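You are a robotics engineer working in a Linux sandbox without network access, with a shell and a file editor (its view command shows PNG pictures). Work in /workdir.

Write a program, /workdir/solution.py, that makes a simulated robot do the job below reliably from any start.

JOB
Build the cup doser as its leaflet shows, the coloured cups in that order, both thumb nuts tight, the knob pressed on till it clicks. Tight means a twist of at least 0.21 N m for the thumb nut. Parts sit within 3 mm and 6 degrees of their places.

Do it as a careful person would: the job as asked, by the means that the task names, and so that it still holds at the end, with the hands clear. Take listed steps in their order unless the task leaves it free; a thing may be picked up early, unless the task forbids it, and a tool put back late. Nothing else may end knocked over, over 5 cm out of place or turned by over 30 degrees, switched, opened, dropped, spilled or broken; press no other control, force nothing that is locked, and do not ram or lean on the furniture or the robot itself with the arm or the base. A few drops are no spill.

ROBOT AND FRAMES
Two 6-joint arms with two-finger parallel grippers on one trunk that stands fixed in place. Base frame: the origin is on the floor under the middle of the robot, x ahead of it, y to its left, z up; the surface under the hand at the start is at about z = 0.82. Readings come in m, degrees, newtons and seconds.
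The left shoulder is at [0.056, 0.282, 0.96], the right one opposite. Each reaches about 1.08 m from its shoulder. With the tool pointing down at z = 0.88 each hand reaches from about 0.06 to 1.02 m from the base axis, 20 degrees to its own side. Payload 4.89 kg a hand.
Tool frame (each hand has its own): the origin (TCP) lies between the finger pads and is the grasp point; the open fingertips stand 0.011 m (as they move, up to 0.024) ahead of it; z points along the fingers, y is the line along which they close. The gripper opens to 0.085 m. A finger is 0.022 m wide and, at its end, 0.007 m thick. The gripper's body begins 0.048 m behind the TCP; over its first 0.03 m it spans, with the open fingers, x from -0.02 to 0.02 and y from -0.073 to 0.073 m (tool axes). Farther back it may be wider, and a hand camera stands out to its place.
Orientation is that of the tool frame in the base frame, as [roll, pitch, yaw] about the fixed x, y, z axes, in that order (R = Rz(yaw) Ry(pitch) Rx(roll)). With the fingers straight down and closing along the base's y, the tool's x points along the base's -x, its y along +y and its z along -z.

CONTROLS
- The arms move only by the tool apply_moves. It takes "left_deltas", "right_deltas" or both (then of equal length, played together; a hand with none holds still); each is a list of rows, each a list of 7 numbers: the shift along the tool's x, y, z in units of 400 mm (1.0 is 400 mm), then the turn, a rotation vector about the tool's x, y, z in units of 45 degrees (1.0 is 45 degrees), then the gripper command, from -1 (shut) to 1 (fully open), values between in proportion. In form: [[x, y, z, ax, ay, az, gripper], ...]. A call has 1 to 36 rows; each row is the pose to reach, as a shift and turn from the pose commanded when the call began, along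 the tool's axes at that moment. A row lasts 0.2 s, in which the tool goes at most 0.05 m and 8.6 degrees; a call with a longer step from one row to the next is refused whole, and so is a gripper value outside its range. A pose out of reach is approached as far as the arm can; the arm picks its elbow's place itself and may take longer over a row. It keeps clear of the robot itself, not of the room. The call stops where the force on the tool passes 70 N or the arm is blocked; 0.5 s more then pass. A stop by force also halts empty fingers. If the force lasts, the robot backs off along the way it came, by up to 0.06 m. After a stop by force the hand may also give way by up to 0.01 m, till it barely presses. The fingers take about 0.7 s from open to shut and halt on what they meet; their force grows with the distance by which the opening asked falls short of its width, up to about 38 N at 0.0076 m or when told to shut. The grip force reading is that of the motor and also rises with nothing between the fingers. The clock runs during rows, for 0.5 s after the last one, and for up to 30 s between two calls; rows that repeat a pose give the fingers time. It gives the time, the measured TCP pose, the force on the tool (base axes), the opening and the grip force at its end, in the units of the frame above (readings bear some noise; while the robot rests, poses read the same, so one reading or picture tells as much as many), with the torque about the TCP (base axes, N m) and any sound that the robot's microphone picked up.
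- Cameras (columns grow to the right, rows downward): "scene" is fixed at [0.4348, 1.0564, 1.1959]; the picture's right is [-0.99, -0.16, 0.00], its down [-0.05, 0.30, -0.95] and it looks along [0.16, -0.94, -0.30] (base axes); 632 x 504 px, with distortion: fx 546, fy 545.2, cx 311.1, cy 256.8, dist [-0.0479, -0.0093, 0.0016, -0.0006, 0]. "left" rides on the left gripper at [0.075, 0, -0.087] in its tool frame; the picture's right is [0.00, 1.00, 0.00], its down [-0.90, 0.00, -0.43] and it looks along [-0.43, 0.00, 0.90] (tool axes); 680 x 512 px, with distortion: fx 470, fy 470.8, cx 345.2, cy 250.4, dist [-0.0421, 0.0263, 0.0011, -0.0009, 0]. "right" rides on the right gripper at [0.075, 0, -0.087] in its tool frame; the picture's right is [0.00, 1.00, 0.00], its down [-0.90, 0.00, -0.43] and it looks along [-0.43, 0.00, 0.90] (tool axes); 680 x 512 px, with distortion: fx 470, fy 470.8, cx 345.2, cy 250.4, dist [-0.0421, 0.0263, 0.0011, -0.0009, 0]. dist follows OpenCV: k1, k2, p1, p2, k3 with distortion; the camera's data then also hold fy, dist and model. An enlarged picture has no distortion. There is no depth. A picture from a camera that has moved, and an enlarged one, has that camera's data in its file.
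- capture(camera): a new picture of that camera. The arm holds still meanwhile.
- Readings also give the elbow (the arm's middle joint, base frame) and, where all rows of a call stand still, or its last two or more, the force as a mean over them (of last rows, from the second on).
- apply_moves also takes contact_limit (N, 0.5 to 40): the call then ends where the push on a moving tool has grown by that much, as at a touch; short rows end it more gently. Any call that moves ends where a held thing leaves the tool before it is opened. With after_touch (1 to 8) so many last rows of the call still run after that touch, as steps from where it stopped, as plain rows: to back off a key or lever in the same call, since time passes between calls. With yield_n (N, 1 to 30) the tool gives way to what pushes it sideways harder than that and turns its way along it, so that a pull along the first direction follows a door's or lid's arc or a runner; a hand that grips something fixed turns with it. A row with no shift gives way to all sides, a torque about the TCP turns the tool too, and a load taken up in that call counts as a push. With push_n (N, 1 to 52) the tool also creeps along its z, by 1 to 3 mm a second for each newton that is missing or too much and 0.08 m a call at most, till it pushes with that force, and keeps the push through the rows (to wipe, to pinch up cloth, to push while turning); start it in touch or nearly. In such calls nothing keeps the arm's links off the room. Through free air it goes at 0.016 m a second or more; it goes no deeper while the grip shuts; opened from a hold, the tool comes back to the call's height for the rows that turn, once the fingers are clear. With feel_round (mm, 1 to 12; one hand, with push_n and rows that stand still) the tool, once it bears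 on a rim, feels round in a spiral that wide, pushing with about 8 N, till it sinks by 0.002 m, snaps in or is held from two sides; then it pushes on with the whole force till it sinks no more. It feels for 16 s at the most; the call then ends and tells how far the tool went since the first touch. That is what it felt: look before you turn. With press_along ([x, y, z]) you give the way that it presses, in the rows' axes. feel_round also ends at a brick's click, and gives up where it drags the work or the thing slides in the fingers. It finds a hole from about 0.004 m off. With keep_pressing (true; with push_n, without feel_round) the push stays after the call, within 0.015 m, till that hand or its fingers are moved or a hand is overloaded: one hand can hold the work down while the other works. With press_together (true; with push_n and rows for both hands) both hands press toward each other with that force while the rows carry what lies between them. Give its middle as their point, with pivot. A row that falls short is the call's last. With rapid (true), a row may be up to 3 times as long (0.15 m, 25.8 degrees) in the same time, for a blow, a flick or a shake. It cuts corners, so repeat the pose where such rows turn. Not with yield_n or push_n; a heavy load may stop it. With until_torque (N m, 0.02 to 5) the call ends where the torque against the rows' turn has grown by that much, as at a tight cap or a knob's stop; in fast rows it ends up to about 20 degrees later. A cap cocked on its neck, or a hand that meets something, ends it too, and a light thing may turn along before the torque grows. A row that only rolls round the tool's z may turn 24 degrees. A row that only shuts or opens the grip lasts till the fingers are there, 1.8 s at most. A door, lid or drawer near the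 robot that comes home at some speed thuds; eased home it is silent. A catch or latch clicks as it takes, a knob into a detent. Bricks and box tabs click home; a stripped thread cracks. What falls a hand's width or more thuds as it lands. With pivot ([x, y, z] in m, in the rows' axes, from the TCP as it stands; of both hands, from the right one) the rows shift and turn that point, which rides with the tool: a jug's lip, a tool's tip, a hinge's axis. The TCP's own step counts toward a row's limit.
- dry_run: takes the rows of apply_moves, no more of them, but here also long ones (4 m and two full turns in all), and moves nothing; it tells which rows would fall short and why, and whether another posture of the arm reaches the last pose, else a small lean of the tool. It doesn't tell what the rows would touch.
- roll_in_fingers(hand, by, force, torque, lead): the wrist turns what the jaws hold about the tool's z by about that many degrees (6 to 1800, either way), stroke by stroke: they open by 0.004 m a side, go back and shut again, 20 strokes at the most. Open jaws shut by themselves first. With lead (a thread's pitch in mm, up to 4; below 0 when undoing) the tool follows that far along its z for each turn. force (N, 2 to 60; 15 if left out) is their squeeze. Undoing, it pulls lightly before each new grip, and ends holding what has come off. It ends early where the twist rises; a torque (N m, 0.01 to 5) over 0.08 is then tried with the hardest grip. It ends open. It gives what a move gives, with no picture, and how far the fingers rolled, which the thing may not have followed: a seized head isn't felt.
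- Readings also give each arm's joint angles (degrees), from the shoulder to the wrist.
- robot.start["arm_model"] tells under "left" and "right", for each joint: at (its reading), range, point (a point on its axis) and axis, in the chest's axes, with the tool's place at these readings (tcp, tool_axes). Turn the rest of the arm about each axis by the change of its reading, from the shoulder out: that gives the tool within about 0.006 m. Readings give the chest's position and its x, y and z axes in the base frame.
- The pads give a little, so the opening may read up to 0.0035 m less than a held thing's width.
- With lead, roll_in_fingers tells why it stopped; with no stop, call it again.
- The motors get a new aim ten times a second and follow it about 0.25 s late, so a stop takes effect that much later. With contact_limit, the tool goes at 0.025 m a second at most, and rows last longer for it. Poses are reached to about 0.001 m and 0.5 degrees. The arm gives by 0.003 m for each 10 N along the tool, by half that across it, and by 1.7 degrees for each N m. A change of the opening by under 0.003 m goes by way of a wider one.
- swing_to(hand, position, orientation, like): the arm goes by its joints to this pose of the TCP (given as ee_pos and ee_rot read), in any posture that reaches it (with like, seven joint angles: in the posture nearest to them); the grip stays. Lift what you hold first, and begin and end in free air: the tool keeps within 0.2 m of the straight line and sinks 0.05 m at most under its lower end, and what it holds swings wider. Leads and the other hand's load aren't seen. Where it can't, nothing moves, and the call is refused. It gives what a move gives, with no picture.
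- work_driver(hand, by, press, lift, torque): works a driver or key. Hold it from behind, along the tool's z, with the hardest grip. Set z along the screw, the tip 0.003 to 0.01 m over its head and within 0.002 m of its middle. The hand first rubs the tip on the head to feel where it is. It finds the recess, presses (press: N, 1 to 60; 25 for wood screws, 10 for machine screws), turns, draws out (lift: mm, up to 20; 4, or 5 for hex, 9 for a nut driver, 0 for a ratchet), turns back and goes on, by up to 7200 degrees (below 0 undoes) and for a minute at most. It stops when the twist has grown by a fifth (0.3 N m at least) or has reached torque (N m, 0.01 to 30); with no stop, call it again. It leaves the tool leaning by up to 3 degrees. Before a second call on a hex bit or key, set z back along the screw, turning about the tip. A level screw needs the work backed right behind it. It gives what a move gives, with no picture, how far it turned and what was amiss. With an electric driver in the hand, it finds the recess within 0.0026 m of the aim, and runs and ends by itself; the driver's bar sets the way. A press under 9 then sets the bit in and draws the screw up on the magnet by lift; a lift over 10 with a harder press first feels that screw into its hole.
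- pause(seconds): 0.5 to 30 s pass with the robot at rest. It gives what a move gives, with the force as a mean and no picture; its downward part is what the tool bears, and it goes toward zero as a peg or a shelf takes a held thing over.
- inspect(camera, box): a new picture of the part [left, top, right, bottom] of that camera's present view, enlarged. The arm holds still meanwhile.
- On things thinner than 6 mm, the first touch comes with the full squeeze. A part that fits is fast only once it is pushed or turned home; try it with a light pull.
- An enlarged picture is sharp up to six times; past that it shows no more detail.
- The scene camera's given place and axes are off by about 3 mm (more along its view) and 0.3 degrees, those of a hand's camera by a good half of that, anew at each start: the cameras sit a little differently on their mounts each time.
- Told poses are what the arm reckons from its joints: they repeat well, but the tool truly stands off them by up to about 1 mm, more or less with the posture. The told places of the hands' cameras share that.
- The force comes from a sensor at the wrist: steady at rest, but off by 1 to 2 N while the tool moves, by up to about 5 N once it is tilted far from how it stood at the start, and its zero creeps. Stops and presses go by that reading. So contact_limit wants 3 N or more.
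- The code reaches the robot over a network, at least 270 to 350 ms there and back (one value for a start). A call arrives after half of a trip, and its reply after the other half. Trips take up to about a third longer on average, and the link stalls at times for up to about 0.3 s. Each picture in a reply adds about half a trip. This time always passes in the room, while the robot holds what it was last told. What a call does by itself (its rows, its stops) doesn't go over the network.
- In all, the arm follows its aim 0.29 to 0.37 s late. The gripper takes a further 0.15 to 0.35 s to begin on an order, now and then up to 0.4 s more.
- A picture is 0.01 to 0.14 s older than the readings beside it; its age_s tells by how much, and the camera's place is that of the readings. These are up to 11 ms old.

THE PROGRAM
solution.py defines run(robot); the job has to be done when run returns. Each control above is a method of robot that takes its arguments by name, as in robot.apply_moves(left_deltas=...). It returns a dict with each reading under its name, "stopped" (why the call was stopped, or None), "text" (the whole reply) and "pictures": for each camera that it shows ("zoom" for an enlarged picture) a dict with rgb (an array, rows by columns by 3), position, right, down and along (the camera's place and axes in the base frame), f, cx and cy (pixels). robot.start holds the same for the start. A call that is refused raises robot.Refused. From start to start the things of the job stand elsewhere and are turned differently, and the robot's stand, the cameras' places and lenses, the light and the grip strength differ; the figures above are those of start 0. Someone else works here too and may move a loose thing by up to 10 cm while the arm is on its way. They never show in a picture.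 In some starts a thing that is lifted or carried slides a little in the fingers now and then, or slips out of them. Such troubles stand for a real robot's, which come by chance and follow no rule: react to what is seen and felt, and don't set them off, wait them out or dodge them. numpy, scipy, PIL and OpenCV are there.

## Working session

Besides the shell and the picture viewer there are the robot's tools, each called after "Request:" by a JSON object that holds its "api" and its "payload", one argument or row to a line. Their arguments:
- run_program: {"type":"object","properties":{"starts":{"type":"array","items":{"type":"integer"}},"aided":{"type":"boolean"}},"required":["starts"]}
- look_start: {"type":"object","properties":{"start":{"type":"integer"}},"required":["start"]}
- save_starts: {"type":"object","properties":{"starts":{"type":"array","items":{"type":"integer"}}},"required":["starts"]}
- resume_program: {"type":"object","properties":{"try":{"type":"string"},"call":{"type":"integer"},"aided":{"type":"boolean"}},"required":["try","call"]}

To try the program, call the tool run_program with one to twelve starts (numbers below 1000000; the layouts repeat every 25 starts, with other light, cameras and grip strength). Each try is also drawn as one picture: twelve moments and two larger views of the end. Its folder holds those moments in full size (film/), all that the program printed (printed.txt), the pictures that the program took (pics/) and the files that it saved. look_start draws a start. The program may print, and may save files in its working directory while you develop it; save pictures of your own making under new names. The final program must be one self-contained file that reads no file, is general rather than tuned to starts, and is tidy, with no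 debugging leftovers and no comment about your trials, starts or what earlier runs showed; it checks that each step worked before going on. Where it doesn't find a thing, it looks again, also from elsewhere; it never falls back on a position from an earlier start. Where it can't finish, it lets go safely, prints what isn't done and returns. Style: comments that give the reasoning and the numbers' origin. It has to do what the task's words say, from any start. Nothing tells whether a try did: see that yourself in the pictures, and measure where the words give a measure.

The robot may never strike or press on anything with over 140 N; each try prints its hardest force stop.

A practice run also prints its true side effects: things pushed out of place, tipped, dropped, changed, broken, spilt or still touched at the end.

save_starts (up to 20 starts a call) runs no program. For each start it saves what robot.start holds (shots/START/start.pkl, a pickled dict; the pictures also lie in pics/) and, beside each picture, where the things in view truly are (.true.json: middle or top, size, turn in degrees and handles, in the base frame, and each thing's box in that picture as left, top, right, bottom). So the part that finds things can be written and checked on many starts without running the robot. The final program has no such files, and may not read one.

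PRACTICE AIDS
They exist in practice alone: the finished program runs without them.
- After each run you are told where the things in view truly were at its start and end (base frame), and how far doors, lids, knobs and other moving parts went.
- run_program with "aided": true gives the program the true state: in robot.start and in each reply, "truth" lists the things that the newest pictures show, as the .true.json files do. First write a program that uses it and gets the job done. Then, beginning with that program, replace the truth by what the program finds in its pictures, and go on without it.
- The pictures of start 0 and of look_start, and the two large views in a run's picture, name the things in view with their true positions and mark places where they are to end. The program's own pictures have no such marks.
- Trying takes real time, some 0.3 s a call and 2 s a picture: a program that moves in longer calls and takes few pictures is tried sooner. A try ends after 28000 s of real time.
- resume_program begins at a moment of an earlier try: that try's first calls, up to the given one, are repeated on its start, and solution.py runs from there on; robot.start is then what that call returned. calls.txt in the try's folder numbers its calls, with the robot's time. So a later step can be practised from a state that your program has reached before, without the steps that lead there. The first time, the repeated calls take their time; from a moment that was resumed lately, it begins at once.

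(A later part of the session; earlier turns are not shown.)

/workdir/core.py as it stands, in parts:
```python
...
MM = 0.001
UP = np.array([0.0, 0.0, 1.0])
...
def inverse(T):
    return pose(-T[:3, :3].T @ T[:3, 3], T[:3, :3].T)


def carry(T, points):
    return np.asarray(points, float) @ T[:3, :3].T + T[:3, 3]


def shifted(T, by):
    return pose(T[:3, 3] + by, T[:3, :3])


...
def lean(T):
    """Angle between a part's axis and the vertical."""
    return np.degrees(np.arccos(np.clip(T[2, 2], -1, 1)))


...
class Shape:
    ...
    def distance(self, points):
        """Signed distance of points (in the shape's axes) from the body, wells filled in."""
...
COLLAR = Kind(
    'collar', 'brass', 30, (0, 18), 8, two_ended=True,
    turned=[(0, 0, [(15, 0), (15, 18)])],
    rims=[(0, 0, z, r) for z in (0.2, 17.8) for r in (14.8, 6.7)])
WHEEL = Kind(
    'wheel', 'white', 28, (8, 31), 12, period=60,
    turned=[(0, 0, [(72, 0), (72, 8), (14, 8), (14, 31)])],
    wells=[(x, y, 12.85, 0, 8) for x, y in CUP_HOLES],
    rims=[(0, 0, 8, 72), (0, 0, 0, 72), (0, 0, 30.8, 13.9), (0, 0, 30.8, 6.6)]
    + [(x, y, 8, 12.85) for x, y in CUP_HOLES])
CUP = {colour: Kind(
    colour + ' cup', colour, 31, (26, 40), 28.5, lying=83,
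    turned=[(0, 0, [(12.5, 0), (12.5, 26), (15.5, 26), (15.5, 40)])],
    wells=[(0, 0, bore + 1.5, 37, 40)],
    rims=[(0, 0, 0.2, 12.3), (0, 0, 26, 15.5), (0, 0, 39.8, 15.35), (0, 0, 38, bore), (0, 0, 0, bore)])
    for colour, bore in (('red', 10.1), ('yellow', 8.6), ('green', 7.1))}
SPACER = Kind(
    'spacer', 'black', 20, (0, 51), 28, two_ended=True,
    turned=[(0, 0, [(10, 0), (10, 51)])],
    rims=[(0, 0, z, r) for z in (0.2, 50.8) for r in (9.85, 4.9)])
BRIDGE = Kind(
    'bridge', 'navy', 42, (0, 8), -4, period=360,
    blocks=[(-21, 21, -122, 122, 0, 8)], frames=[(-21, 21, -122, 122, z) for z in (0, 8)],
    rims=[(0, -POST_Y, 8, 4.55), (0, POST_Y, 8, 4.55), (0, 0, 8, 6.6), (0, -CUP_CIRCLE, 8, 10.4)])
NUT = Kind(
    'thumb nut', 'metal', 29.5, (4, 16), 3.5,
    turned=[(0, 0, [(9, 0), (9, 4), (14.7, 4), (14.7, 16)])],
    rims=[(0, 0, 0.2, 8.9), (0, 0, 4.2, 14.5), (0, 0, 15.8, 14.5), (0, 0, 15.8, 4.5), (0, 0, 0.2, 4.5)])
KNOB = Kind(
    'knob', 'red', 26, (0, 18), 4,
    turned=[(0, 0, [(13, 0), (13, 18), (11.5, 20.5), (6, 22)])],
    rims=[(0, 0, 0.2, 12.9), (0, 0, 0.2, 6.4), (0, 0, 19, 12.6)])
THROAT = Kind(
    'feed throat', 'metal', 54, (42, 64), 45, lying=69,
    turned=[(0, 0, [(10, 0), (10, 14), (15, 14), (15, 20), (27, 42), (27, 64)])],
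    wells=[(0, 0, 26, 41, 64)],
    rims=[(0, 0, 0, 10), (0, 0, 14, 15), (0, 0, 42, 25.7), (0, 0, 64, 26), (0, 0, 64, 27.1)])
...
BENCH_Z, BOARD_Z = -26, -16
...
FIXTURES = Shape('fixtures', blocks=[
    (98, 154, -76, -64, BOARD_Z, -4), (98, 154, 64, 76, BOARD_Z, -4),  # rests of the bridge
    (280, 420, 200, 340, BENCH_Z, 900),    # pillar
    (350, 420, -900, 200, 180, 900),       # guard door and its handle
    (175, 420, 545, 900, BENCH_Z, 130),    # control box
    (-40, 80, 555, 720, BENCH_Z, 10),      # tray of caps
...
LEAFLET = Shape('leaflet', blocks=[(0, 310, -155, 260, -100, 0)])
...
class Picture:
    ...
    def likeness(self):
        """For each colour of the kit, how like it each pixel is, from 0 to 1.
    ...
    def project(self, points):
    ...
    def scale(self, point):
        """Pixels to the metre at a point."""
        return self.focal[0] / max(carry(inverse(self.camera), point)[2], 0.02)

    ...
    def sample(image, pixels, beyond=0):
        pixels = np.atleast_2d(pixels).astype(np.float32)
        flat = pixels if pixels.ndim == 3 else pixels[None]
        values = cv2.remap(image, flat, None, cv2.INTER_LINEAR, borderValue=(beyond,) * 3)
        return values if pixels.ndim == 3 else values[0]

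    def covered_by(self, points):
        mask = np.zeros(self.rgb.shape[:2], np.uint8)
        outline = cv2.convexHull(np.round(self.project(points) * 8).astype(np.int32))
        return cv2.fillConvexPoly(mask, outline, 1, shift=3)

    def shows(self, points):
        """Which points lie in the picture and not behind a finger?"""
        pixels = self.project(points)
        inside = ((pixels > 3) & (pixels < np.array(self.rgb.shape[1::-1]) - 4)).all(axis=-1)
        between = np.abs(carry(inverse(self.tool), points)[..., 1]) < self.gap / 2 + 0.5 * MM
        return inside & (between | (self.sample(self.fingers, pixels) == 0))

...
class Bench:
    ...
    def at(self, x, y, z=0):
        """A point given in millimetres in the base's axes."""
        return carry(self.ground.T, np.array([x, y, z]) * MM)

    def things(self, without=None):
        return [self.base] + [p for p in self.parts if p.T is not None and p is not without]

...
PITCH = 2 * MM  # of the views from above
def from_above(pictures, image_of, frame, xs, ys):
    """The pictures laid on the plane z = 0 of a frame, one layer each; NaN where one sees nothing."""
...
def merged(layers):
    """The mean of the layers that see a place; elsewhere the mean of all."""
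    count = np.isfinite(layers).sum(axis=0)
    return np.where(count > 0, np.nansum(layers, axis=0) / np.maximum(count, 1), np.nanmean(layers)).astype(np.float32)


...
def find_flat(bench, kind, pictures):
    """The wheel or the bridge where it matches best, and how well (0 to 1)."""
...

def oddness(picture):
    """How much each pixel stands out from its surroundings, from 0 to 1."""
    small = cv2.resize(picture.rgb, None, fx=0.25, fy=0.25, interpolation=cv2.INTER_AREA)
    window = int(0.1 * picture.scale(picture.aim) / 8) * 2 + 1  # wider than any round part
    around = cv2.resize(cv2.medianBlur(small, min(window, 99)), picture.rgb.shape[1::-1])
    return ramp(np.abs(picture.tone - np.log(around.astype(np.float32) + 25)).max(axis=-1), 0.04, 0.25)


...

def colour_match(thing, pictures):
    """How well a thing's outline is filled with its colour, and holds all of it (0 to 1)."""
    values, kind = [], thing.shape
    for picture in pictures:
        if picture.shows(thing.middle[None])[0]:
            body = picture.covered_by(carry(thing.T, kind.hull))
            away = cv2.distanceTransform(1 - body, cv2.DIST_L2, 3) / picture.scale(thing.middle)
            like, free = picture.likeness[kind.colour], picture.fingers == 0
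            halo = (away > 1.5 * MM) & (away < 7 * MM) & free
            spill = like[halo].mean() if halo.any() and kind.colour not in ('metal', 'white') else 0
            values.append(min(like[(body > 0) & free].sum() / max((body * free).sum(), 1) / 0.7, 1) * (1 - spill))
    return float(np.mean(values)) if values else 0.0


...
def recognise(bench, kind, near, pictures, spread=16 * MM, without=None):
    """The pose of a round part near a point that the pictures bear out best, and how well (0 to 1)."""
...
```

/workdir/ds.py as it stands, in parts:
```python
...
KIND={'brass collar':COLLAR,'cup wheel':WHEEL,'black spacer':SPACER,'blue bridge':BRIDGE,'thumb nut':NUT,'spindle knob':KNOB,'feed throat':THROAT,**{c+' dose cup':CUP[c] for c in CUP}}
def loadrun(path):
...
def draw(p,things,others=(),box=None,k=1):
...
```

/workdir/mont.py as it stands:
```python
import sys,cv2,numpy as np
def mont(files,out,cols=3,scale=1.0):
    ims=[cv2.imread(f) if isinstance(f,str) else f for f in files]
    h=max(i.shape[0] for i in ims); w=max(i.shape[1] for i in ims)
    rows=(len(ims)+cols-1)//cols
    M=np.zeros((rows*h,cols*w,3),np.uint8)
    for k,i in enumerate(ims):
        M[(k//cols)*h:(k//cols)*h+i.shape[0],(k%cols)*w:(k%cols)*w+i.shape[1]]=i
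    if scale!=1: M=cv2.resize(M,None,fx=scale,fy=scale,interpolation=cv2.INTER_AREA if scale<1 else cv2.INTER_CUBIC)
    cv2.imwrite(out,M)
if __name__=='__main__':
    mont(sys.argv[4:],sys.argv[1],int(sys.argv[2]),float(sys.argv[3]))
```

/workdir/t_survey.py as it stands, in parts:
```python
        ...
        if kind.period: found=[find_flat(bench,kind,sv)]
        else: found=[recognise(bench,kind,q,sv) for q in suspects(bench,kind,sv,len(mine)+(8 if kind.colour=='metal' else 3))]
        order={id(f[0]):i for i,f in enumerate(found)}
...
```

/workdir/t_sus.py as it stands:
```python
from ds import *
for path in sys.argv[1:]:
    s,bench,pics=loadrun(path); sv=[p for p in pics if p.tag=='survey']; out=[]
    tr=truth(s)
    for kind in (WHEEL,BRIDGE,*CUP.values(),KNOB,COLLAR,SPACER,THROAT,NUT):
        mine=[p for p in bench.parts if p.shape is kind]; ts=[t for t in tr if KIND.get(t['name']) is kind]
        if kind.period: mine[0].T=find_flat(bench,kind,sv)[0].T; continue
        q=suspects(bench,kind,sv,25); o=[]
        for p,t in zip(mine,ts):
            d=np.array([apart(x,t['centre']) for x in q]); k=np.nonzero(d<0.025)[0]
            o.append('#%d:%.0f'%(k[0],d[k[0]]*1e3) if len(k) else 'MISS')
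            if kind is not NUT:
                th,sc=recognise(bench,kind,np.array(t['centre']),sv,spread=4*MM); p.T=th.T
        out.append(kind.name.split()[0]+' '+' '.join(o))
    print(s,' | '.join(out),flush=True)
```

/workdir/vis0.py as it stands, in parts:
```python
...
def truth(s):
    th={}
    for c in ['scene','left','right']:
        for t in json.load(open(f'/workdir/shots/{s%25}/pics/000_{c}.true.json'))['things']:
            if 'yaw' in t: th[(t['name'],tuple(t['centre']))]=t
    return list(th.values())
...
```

View /workdir/v/m.png

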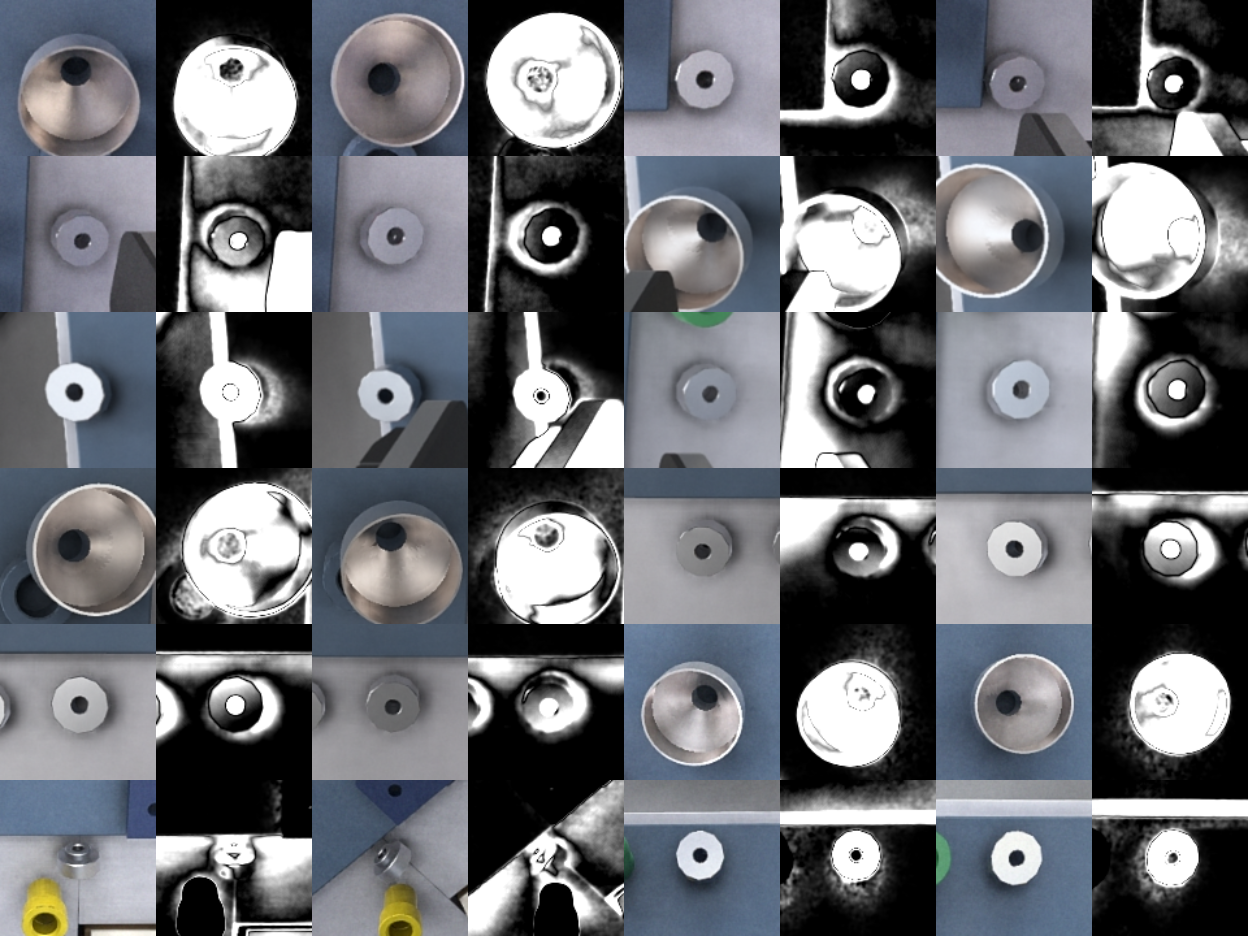

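```bash
cd /workdir && python3 - <<'E'
import re
s=open('src/f_find.py').read()
a=s.index('def oddness'); b=s.index('def colour_match')
s=s[:a]+'''def roundness(picture, free, size):
    """Where edges run every way within a patch of this size; straight ones do not count."""
    gx, gy = picture.slopes
    xx, yy, xy = (gx * gx).sum(axis=-1), (gy * gy).sum(axis=-1), (gx * gy).sum(axis=-1)
    weight = free / (xx + yy + (2 * picture.faint) ** 2)  # faint edges count as much as bold ones
    sigma = 0.6 * size * picture.scale(picture.aim)
    xx, yy, xy = (cv2.GaussianBlur(term * weight, (0, 0), sigma) for term in (xx, yy, xy))
    return 2 * (xx + yy - np.hypot(xx - yy, 2 * xy))


def suspects(bench, kind, pictures, count, without=None):
    """Places where there is most sign of a kind that no known thing accounts for."""
    def evidence(picture):
        # Metal has the grey of the bench, so only its edges tell it.
        metal, free = kind.colour == 'metal', 1 - picture.fingers
        for thing in bench.things(without):
            if thing.shape.size < 0.06 or metal:
                free &= 1 - picture.covered_by(carry(thing.T, thing.shape.hull))
        free = cv2.erode(free, None, iterations=3)
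        return roundness(picture, free, kind.size) if metal else picture.likeness[kind.colour] * free

    frame = shifted(bench.ground.T, ((BENCH_Z + BOARD_Z) / 2 * MM + 0.65 * min(kind.height, 2 * kind.width)) * UP)
    xs, ys = np.arange(-48, 180) * PITCH, np.arange(-320, 321) * PITCH
    layers = from_above(pictures, evidence, frame, xs, ys)
    view = merged(layers) * np.isfinite(layers).any(axis=0)
    # A blob of the part's size curves down every way; a long edge or a wide area does not.
    sigma = 0.55 * kind.size / PITCH
    smooth = cv2.GaussianBlur(view, (0, 0), sigma)
    xx, yy, xy = (cv2.Sobel(smooth, cv2.CV_32F, *order, scale=sigma ** 2 / 4) for order in ((2, 0), (0, 2), (1, 1)))
    view = -(xx + yy) - 0.7 * np.hypot(xx - yy, 2 * xy)
    points = carry(frame, np.stack(np.meshgrid(xs, ys, [0.0], indexing='ij'), axis=-1)[:, :, 0])
    floor = points * [1, 1, 0] + bench.at(0, 0, -10) * UP
    for fixture in bench.fixtures:
        if fixture.shape is LEAFLET or True:
            view[fixture.shape.distance(carry(inverse(fixture.T), floor)) < 0] = 0
    view[np.ix_(xs > 0.24, ys > -0.15)] = 0  # the bench ends there
    places = []
    while len(places) < count and view.max() > 0.01:
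        row, column = np.unravel_index(view.argmax(), view.shape)
        places.append(points[row, column])
        cv2.circle(view, (int(column), int(row)), int((0.7 * kind.size + 4 * MM) / PITCH), 0, -1)
    return places


'''+s[b:]
open('src/f_find.py','w').write(s)
E
cat src/[a-f]_*.py > core.py
(python3 t_sus.py runs/006_* > /tmp/a.txt &  python3 t_sus.py runs/007_* > /tmp/b.txt; wait); cat /tmp/a.txt /tmp/b.txt
```

```text
15 red #1:2 #2:2 | yellow #1:2 #0:2 | green #0:2 #1:1 | knob #0:3 | collar #0:3 | spacer #0:1 #2:1 | feed #0:2 | thumb #3:3 #0:2
23 red #2:1 #0:4 | yellow #1:4 #0:3 | green #1:2 #0:2 | knob #0:1 | collar #0:1 | spacer #0:4 #2:3 | feed #0:5 | thumb #10:5 #3:10
3 red #0:1 #2:2 | yellow #1:3 #0:1 | green #1:3 #0:1 | knob #0:1 | collar #0:1 | spacer #1:4 #0:1 | feed MISS | thumb #0:4 #4:8
9 red #1:1 #2:1 | yellow #1:1 #0:2 | green #1:1 #0:2 | knob #0:4 | collar #0:1 | spacer #1:1 #0:2 | feed #19:6 | thumb #0:3 #13:2
29 red #2:3 #1:2 | yellow #0:1 #1:4 | green #1:2 #0:2 | knob #0:2 | collar #0:5 | spacer #1:3 #11:12 | feed #0:19 | thumb #6:4 #5:2
33 red #2:5 #1:2 | yellow #0:1 #1:1 | green #0:1 #1:1 | knob #0:1 | collar #0:2 | spacer #1:4 #2:4 | feed #0:10 | thumb #5:12 #3:5
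46 red #0:3 #2:4 | yellow #0:5 #1:4 | green #1:5 #0:4 | knob #0:2 | collar #0:4 | spacer #5:3 #0:3 | feed MISS | thumb #2:12 #13:1
47 red #2:0 #0:3 | yellow #1:4 #0:1 | green #0:2 #1:3 | knob #0:1 | collar #0:2 | spacer #3:1 #2:2 | feed #0:8 | thumb #2:6 #4:7
```

```bash
cd /workdir && cat > t_v.py <<'E'
from ds import *
import core
ims=[]
for path in sys.argv[1:]:
    s,bench,pics=loadrun(path); sv=[p for p in pics if p.tag=='survey']; tr=truth(s)
    for kind in (WHEEL,BRIDGE,*CUP.values(),KNOB,COLLAR,SPACER):
        mine=[p for p in bench.parts if p.shape is kind]; ts=[t for t in tr if KIND.get(t['name']) is kind]
        if kind.period: mine[0].T=find_flat(bench,kind,sv)[0].T; continue
        for p,t in zip(mine,ts): p.T=recognise(bench,kind,np.array(t['centre']),sv,spread=4*MM)[0].T
    frame = shifted(bench.ground.T, 0.005*UP); xs, ys = np.arange(-48, 180) * PITCH, np.arange(-320, 321) * PITCH
    im=merged(from_above(sv,lambda p:p.rgb.astype(np.float32),frame,xs,ys))[...,::-1].astype(np.uint8).copy()
    def ev(picture):
        free=1-picture.fingers
        for thing in bench.things(): free &= 1 - picture.covered_by(carry(thing.T, thing.shape.hull))
        return roundness(picture,cv2.erode(free,None,iterations=3),NUT.size)
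    e=merged(from_above(sv,ev,frame,xs,ys)); e=cv2.cvtColor(np.clip(e*400,0,255).astype(np.uint8),cv2.COLOR_GRAY2BGR)
    for kind,col in((NUT,(0,0,255)),(THROAT,(0,255,0))):
        for i,q in enumerate(suspects(bench,kind,sv,12)):
            l=carry(inverse(frame),q); cv2.putText(e,str(i),(int(l[1]/PITCH+320)-4,int(l[0]/PITCH+48)+4),0,0.4,col)
    ims+=[im,e]
mont(ims,'v/m.png',2)
E
python3 t_v.py runs/007_start29 runs/007_start46 runs/006_start3 runs/006_start9
```

```text
(no output)
```

View /workdir/v/m.png

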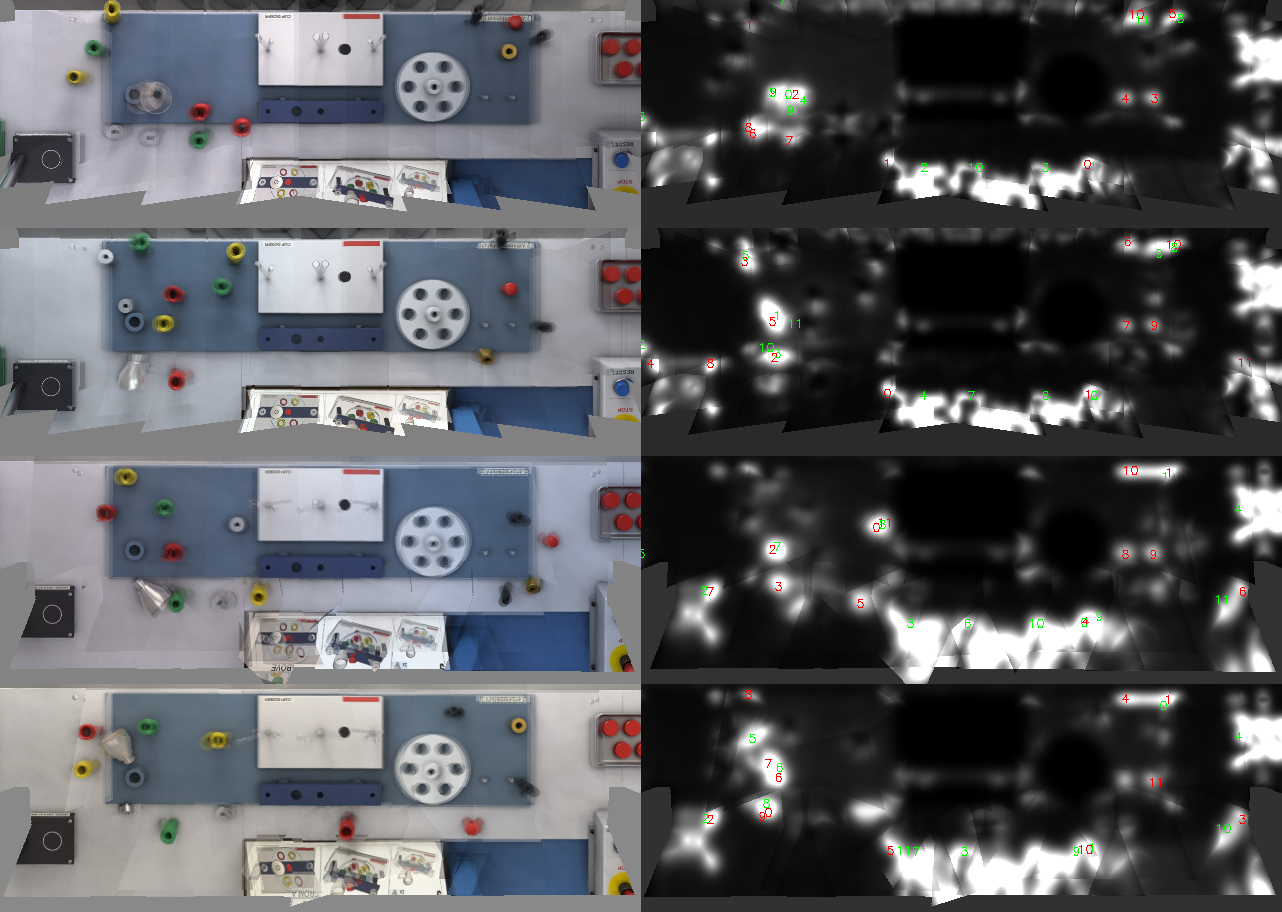

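```bash
cd /workdir && python3 - <<'E'
import re
s=open('src/f_find.py').read()
a=s.index('def roundness'); b=s.index('def colour_match')
s=s[:a]+'''def edge_tensor(picture):
    """The products of the slopes, scaled so that faint edges count as much as bold ones."""
    gx, gy = picture.slopes
    terms = np.stack([(a * b).sum(axis=-1) for a, b in ((gx, gx), (gy, gy), (gx, gy))], axis=-1)
    return cv2.GaussianBlur(terms / (terms[..., :1] + terms[..., 1:2] + (2 * picture.faint) ** 2), (0, 0), 1.5)


def suspects(bench, kind, pictures, count, without=None):
    """Places where there is most sign of a kind that no known thing accounts for."""
    metal = kind.colour == 'metal'

    def evidence(picture):
        free = 1 - picture.fingers
        for thing in bench.things(without):
            if thing.shape.size < 0.06 or metal:
                free &= 1 - picture.covered_by(carry(thing.T, thing.shape.hull))
        free = cv2.erode(free, None, iterations=5 if metal else 2)
        return edge_tensor(picture) * free[..., None] if metal else picture.likeness[kind.colour] * free

    frame = shifted(bench.ground.T, -8 * MM * UP)
    xs, ys = np.arange(-50, 180) * PITCH, np.arange(-320, 321) * PITCH
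    points = carry(frame, np.stack(np.meshgrid(xs, ys, [0.0], indexing='ij'), axis=-1)[:, :, 0])
    free = ~((xs[:, None] > 0.229) & (ys > -0.16))  # the leaflet stands there, and then the bench ends
    free &= FIXTURES.distance(carry(inverse(bench.ground.T), points)) > 5 * MM
    layers = from_above(pictures, evidence, frame, xs, ys)
    seen, sigma = np.isfinite(layers), 0.55 * kind.size / PITCH
    layers[:, ~free] = 0
    if metal:
        # Metal has the grey of the bench. It is told by edges that run every way; straight ones do not count.
        pooled = [cv2.GaussianBlur(np.nan_to_num(layer), (0, 0), sigma) for layer in layers]
        xx, yy, xy = np.moveaxis(pooled, -1, 0)
        layers, seen = 4 * (xx + yy - np.hypot(xx - yy, 2 * xy)), seen[..., 0]
    view = (np.where(seen, layers, 0).sum(axis=0) / np.maximum(seen.sum(axis=0), 1)).astype(np.float32)
    if not metal:
        # A blob of the part's size curves down every way; a long edge or a wide area does not.
        smooth = cv2.GaussianBlur(view, (0, 0), sigma)
        xx, yy, xy = (cv2.Sobel(smooth, cv2.CV_32F, *by, scale=sigma ** 2 / 4) for by in ((2, 0), (0, 2), (1, 1)))
        view = -(xx + yy) - 0.7 * np.hypot(xx - yy, 2 * xy)
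    view[~free] = 0
    places = []
    while len(places) < count and view.max() > 0.02:
        row, column = np.unravel_index(view.argmax(), view.shape)
        places.append(points[row, column])
        cv2.circle(view, (int(column), int(row)), int((kind.size + 4 * MM) / PITCH), 0, -1)
    return places


'''+s[b:]
open('src/f_find.py','w').write(s)
E
cat src/[a-f]_*.py > core.py; sed -i 's/d<0.025/d<0.03/' t_sus.py
(python3 t_sus.py runs/006_* > /tmp/a.txt &  python3 t_sus.py runs/007_* > /tmp/b.txt; wait); cat /tmp/a.txt /tmp/b.txt
```

```text
15 red #2:3 #1:3 | yellow #1:4 #0:4 | green #0:5 #1:3 | knob #0:3 | collar #0:3 | spacer #0:7 #1:3 | feed #0:6 | thumb #0:6 #2:3
23 red #2:4 #1:14 | yellow #1:8 #0:7 | green #1:0 #0:6 | knob #0:1 | collar #0:1 | spacer #0:6 #2:7 | feed #0:8 | thumb #7:6 #2:13
3 red #1:2 #2:5 | yellow #1:5 #0:5 | green #1:3 #0:1 | knob #0:1 | collar #0:1 | spacer #2:5 #0:5 | feed #2:22 | thumb #1:2 #2:8
9 red #1:10 #2:6 | yellow #1:1 #0:5 | green #1:7 #0:3 | knob #0:4 | collar #0:1 | spacer #2:3 #0:6 | feed #1:23 | thumb #0:5 #2:15
29 red #2:4 #1:5 | yellow #1:3 #0:2 | green #1:5 #0:4 | knob #0:2 | collar #0:5 | spacer #1:1 MISS | feed #0:3 | thumb #0:11 #4:2
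33 red #2:1 #1:6 | yellow #0:3 #1:3 | green #0:3 #1:4 | knob #0:1 | collar #0:2 | spacer #1:5 #2:8 | feed #0:23 | thumb #0:12 #4:7
46 red #1:4 #2:7 | yellow #0:11 #1:4 | green #0:6 #1:9 | knob #0:2 | collar #0:4 | spacer #5:7 #0:3 | feed #7:14 | thumb #1:11 #0:13
47 red #2:6 #1:4 | yellow #1:6 #0:5 | green #0:8 #1:3 | knob #0:1 | collar #0:2 | spacer #3:4 #2:1 | feed #1:20 | thumb #1:8 #0:8
```

```bash
cd /workdir && cat > t_v.py <<'E'
from ds import *
for path in sys.argv[1:]:
    s,bench,pics=loadrun(path); sv=[p for p in pics if p.tag=='survey']; tr=truth(s); out=[]
    def lv(c):
        v=[]
        for p in sv:
            if p.shows(np.array([c]))[0]:
                l=np.log(cv2.GaussianBlur(p.rgb.astype(np.float32),(0,0),2)/p.arm.white.astype(np.float32)+10).mean(-1); v.append(p.sample(l,p.project(np.array([c])))[0])
        return '/'.join('%.1f'%x for x in v[:4])
    for t in tr:
        if KIND.get(t['name']) is SPACER: out.append('sp '+lv(t['centre']))
    out.append('floor '+lv(bench.at(-115,330,-20))+' '+lv(bench.at(-115,-330,-20))+' board '+lv(bench.at(0,135,-16)))
    print(s,*out)
E
python3 t_v.py runs/006* runs/007_*
```

```text
15 sp 4.2/4.2 sp 4.1/4.1 floor 5.1/5.0/5.3 5.2/4.8/5.0 board 4.5/4.6/4.7/4.6
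23 sp 3.7/4.0/4.1 sp 3.3/4.0/3.7/3.7 floor 4.9/4.9/4.9 4.8/4.7/4.7 board 4.4/4.6/4.7/4.7
3 sp 3.7/4.0/4.0 sp 4.1/3.7 floor 5.1/5.0/5.0 5.0/4.8/5.0 board 4.5/4.6/4.6/4.6
9 sp 3.5/4.0/4.4/3.7 sp 3.7/4.1/4.0 floor 5.1/5.2/5.2 5.0/5.1/5.0 board 4.7/4.6/4.6
29 sp 3.3/3.5/4.0/4.2 sp 3.5/3.7 floor 4.7/4.6/3.0 4.6/4.5/3.6 board 4.4/4.5/4.5
33 sp 3.7/4.0/3.9 sp 3.9/4.0/4.1/4.3 floor 4.8/4.8/4.0 4.6/4.6/3.4 board 4.5/4.6/4.6
46 sp 3.3/3.5/3.5 sp 3.5/3.7/3.2/4.1 floor 4.7/4.7/4.2 4.6/4.8/4.2 board 4.4/4.4/4.6
47 sp 4.3/4.3/4.2 sp 3.7/3.9/4.4/4.7 floor 5.1/5.1/4.4 4.7/4.7/3.3 board 4.6/4.7/4.8
```

```bash
cd /workdir && python3 - <<'E'
s=open('src/f_find.py').read()
s=s.replace('''    free &= FIXTURES.distance(carry(inverse(bench.ground.T), points)) > 5 * MM
''','''    free &= FIXTURES.distance(carry(inverse(bench.ground.T), points)) > 5 * MM
    if kind.colour == 'black':  # so is the floor in the shadow before the bench
        free[xs < -0.085] = False
''')
open('src/f_find.py','w').write(s)
s=open('t_survey.py').read()
s=s.replace("recognise(bench,kind,q,sv) for q in suspects(bench,kind,sv,len(mine)+(8 if kind.colour=='metal' else 3))","recognise(bench,kind,q,sv,spread=(26 if kind is THROAT else 18)*MM) for q in suspects(bench,kind,sv,len(mine)+(8 if kind.colour=='metal' else 3))")
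open('t_survey.py','w').write(s)
E
cat src/[a-f]_*.py > core.py
(python3 t_survey.py runs/006_* > /tmp/a.txt &  python3 t_survey.py runs/007_* > /tmp/b.txt; wait); cat /tmp/a.txt /tmp/b.txt
```

```text
15 48s wheel 0.78:3#0 | bridge 0.67:1#0 | red 0.82:2#1 0.65:2#2 0.22:X#0 | yellow 0.78:1#0 0.70:1#1 0.02:X#2 | green 0.79:2#0 0.71:2#1 | knob 0.81:1#0 0.22:X#2 | collar 0.80:2#0 | spacer 0.73:1#0 0.69:1#1 0.16:X#2 | feed 0.71:1#0 0.30:X#2 | thumb 0.80:2#2 0.51:1#6 0.51:X#5
23 45s wheel 0.84:1#0 | bridge 0.50:1#0 | red 0.72:1#1 0.65:2#2 0.19:X#0 | yellow 0.59:2#0 0.36:2#2 | green 0.66:1#1 0.65:2#0 | knob 0.84:1#0 0.15:X#3 | collar 0.70:1#0 | spacer 0.69:1#0 0.63:2#2 0.16:X#1 | feed 0.60:2#0 0.36:X#8 | thumb 0.63:X#4 0.63:X#7 0.58:X#1
3 40s wheel 0.84:1#0 | bridge 0.67:1#0 | red 0.83:1#1 0.82:1#2 0.28:X#0 | yellow 0.89:1#1 0.71:1#0 | green 0.83:1#0 0.77:1#1 | knob 0.81:1#0 0.18:X#1 | collar 0.72:1#0 | spacer 0.78:2#0 0.74:1#2 0.19:X#1 | feed 0.41:8#2 0.32:X#5 | thumb 0.73:1#1 0.70:2#2 0.64:X#4
9 44s wheel 0.77:2#0 | bridge 0.77:1#0 | red 0.74:2#2 0.61:1#1 0.27:X#0 | yellow 0.73:2#1 0.69:1#0 0.01:X#2 | green 0.75:2#1 0.72:1#0 | knob 0.73:2#0 0.17:X#3 | collar 0.81:2#0 0.00:X#1 | spacer 0.63:1#0 0.60:2#2 0.13:X#1 | feed 0.54:2#1 0.23:X#4 | thumb 0.55:X#4 0.52:X#8 0.51:X#7
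29 56s wheel 0.88:2#0 | bridge 0.74:1#0 | red 0.83:2#1 0.77:2#2 0.33:X#0 | yellow 0.84:2#1 0.71:2#0 0.02:X#3 | green 0.75:2#1 0.72:1#0 | knob 0.67:2#0 0.18:X#1 | collar 0.81:1#0 | spacer 0.63:2#2 0.56:1#1 0.20:X#0 | feed 0.71:3#0 0.36:X#3 | thumb 0.77:1#4 0.70:2#7 0.55:X#6
33 41s wheel 0.88:3#0 | bridge 0.79:2#0 | red 0.85:1#1 0.84:0#2 0.36:X#0 | yellow 0.90:1#0 0.75:1#1 0.02:X#2 | green 0.81:1#1 0.72:1#0 | knob 0.72:3#0 0.11:X#1 | collar 0.77:2#0 | spacer 0.62:2#1 0.59:1#2 0.22:X#0 | feed 0.75:1#0 0.39:X#8 | thumb 0.85:1#0 0.73:1#4 0.61:X#8
46 47s wheel 0.85:3#0 | bridge 0.75:4#0 | red 0.81:2#2 0.76:1#1 0.23:X#0 | yellow 0.87:1#1 0.84:2#0 0.02:X#2 | green 0.79:2#0 0.77:2#1 | knob 0.71:3#0 0.10:X#2 | collar 0.70:2#0 0.04:X#2 | spacer 0.60:1#0 0.57:2#2 0.23:X#1 | feed 0.39:X#5 0.35:X#7 | thumb 0.80:2#6 0.77:2#4 0.69:X#5
47 48s wheel 0.92:2#0 | bridge 0.78:2#0 | red 0.83:2#1 0.58:1#2 0.16:X#0 | yellow 0.78:3#0 0.51:4#1 | green 0.83:2#1 0.79:2#0 | knob 0.67:2(lean 179/0)#0 0.10:X#1 | collar 0.75:2#1 | spacer 0.65:2#2 0.63:1#1 0.18:X#0 | feed 0.62:3#1 0.36:X#2 | thumb 0.80:2#7 0.77:2#0 0.61:X#3
```

```bash
cd /workdir && cat > t_v.py <<'E'
from ds import *
ims=[]
for path in sys.argv[2:]:
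    s,bench,pics=loadrun(path); sv=[p for p in pics if p.tag=='survey']; tr=truth(s)
    for kind in (WHEEL,BRIDGE,*CUP.values(),KNOB,COLLAR,SPACER,THROAT):
        mine=[p for p in bench.parts if p.shape is kind]; ts=[t for t in tr if KIND.get(t['name']) is kind]
        if kind.period: mine[0].T=find_flat(bench,kind,sv)[0].T; continue
        for p,t in zip(mine,ts): p.T=recognise(bench,kind,np.array(t['centre']),sv,spread=4*MM)[0].T
    f=sorted([recognise(bench,NUT,q,sv,spread=18*MM) for q in suspects(bench,NUT,sv,10)],key=lambda f:-f[1])[:6]
    for th,sc in f:
        p=min(sv,key=lambda p:np.linalg.norm(p.project(th.middle)-p.centre))
        im=cv2.resize(draw(p,[th],box=0.035,k=3),(200,200)); l=carry(inverse(bench.base.T),th.middle)/MM
        cv2.putText(im,'%.2f l%d %d,%d'%(sc,lean(th.T),l[0],l[1]),(2,14),0,0.5,(0,255,255)); ims.append(im)
mont(ims,sys.argv[1],6)
E
(python3 t_v.py v/m1.png runs/006_start23 runs/006_start9 runs/006_start15 & python3 t_v.py v/m2.png runs/007_start46 runs/007_start33 runs/006_start3; wait); python3 mont.py v/m.png 1 1 v/m1.png v/m2.png
```

```text
(no output)
```

View /workdir/v/m.png

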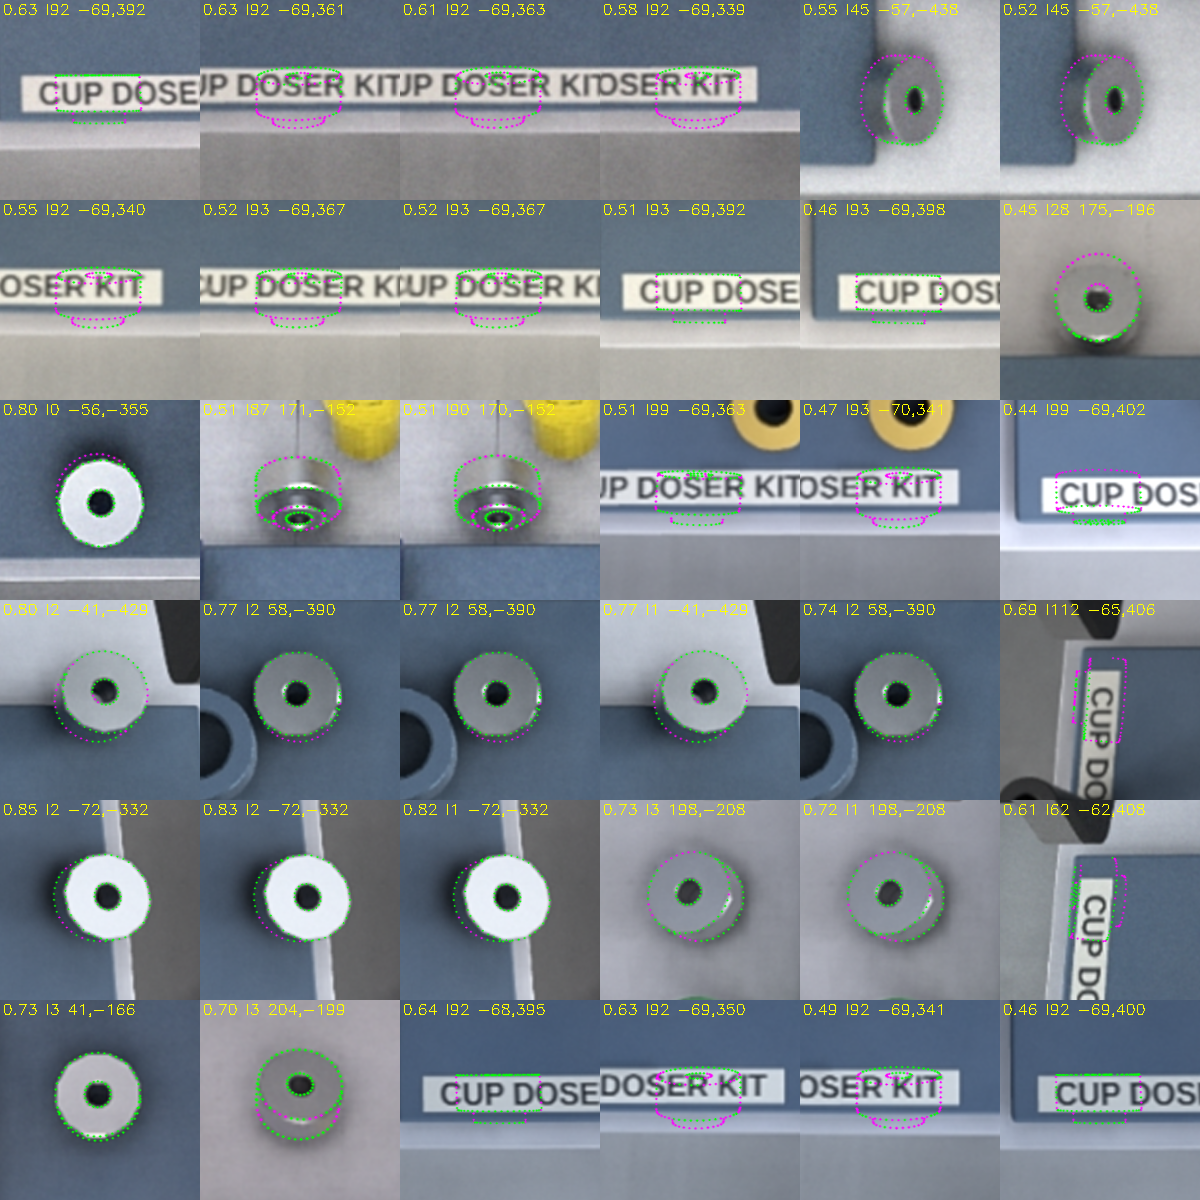

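```bash
cd /workdir && python3 - <<'E'
s=open('src/f_find.py').read()
s=s.replace('''        free[xs < -0.085] = False
''','''        free[xs < -0.085] = False
    if metal:  # the print on the board's label is all edges
        free[np.ix_(xs < -0.048, (ys > 0.3) & (ys < 0.435))] = False
''')
open('src/f_find.py','w').write(s)
E
cat src/[a-f]_*.py > core.py
cat > t_v.py <<'E'
from ds import *
ims=[]
for path in sys.argv[2:]:
    s,bench,pics=loadrun(path); sv=[p for p in pics if p.tag=='survey']; tr=truth(s)
    for kind in (WHEEL,BRIDGE,*CUP.values(),KNOB,COLLAR,SPACER):
        mine=[p for p in bench.parts if p.shape is kind]; ts=[t for t in tr if KIND.get(t['name']) is kind]
        if kind.period: mine[0].T=find_flat(bench,kind,sv)[0].T; continue
        for p,t in zip(mine,ts): p.T=recognise(bench,kind,np.array(t['centre']),sv,spread=4*MM)[0].T
    t=[t for t in tr if KIND.get(t['name']) is THROAT][0]; print(t['centre'],t['tilt'],t['yaw'],carry(inverse(bench.base.T),t['centre'])/MM)
    Q=suspects(bench,THROAT,sv,8); print([(carry(inverse(bench.base.T),q)[:2]/MM).round().tolist() for q in Q])
    f=sorted([recognise(bench,THROAT,q,sv,spread=26*MM) for q in Q],key=lambda f:-f[1])[:2]+[recognise(bench,THROAT,np.array(t['centre']),sv,spread=6*MM)]
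    for th,sc in f:
      for p in sorted(sv,key=lambda p:np.linalg.norm(p.project(th.middle)-p.centre))[:2]:
        im=cv2.resize(draw(p,[th],box=0.05,k=2),(200,200)); l=carry(inverse(bench.base.T),th.middle)/MM
        cv2.putText(im,'%.2f l%d %d,%d'%(sc,lean(th.T),l[0],l[1]),(2,14),0,0.5,(0,255,255)); ims.append(im)
mont(ims,sys.argv[1],6)
E
(python3 t_v.py v/m1.png runs/006_start3 runs/006_start9 & python3 t_v.py v/m2.png runs/007_start46 runs/007_start47; wait); python3 mont.py v/m.png 1 1 v/m1.png v/m2.png
```

```text
[0.853, -0.252, 0.84] 69 -23.0 [ 183.85070924 -342.17456665   -4.91261251]
[[44.0, -162.0], [168.0, -358.0], [198.0, -198.0], [202.0, -330.0], [80.0, -380.0], [212.0, -156.0], [-70.0, -436.0], [144.0, -408.0]]
[0.755, -0.259, 0.851] 68 -73.0 [  32.46051417 -399.26138495    4.62055594]
[[62.0, -390.0], [16.0, -416.0], [154.0, -392.0], [166.0, -186.0], [58.0, -434.0], [20.0, -372.0], [-26.0, -402.0], [-66.0, -422.0]]
[0.913, -0.384, 0.84] 69 103.0 [ 192.2015209  -373.60342306   -6.20144808]
[[160.0, -370.0], [68.0, -384.0], [158.0, -414.0], [-62.0, -432.0], [180.0, -330.0], [140.0, 414.0], [202.0, -384.0], [-18.0, -428.0]]
[0.83, -0.306, 0.865] 4 -142.0 [ 108.24893555 -346.6354666    20.4950386 ]
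[[26.0, -454.0], [128.0, -348.0], [130.0, -394.0], [70.0, -452.0], [-18.0, -456.0], [86.0, -380.0], [126.0, -304.0], [-70.0, -438.0]]
```

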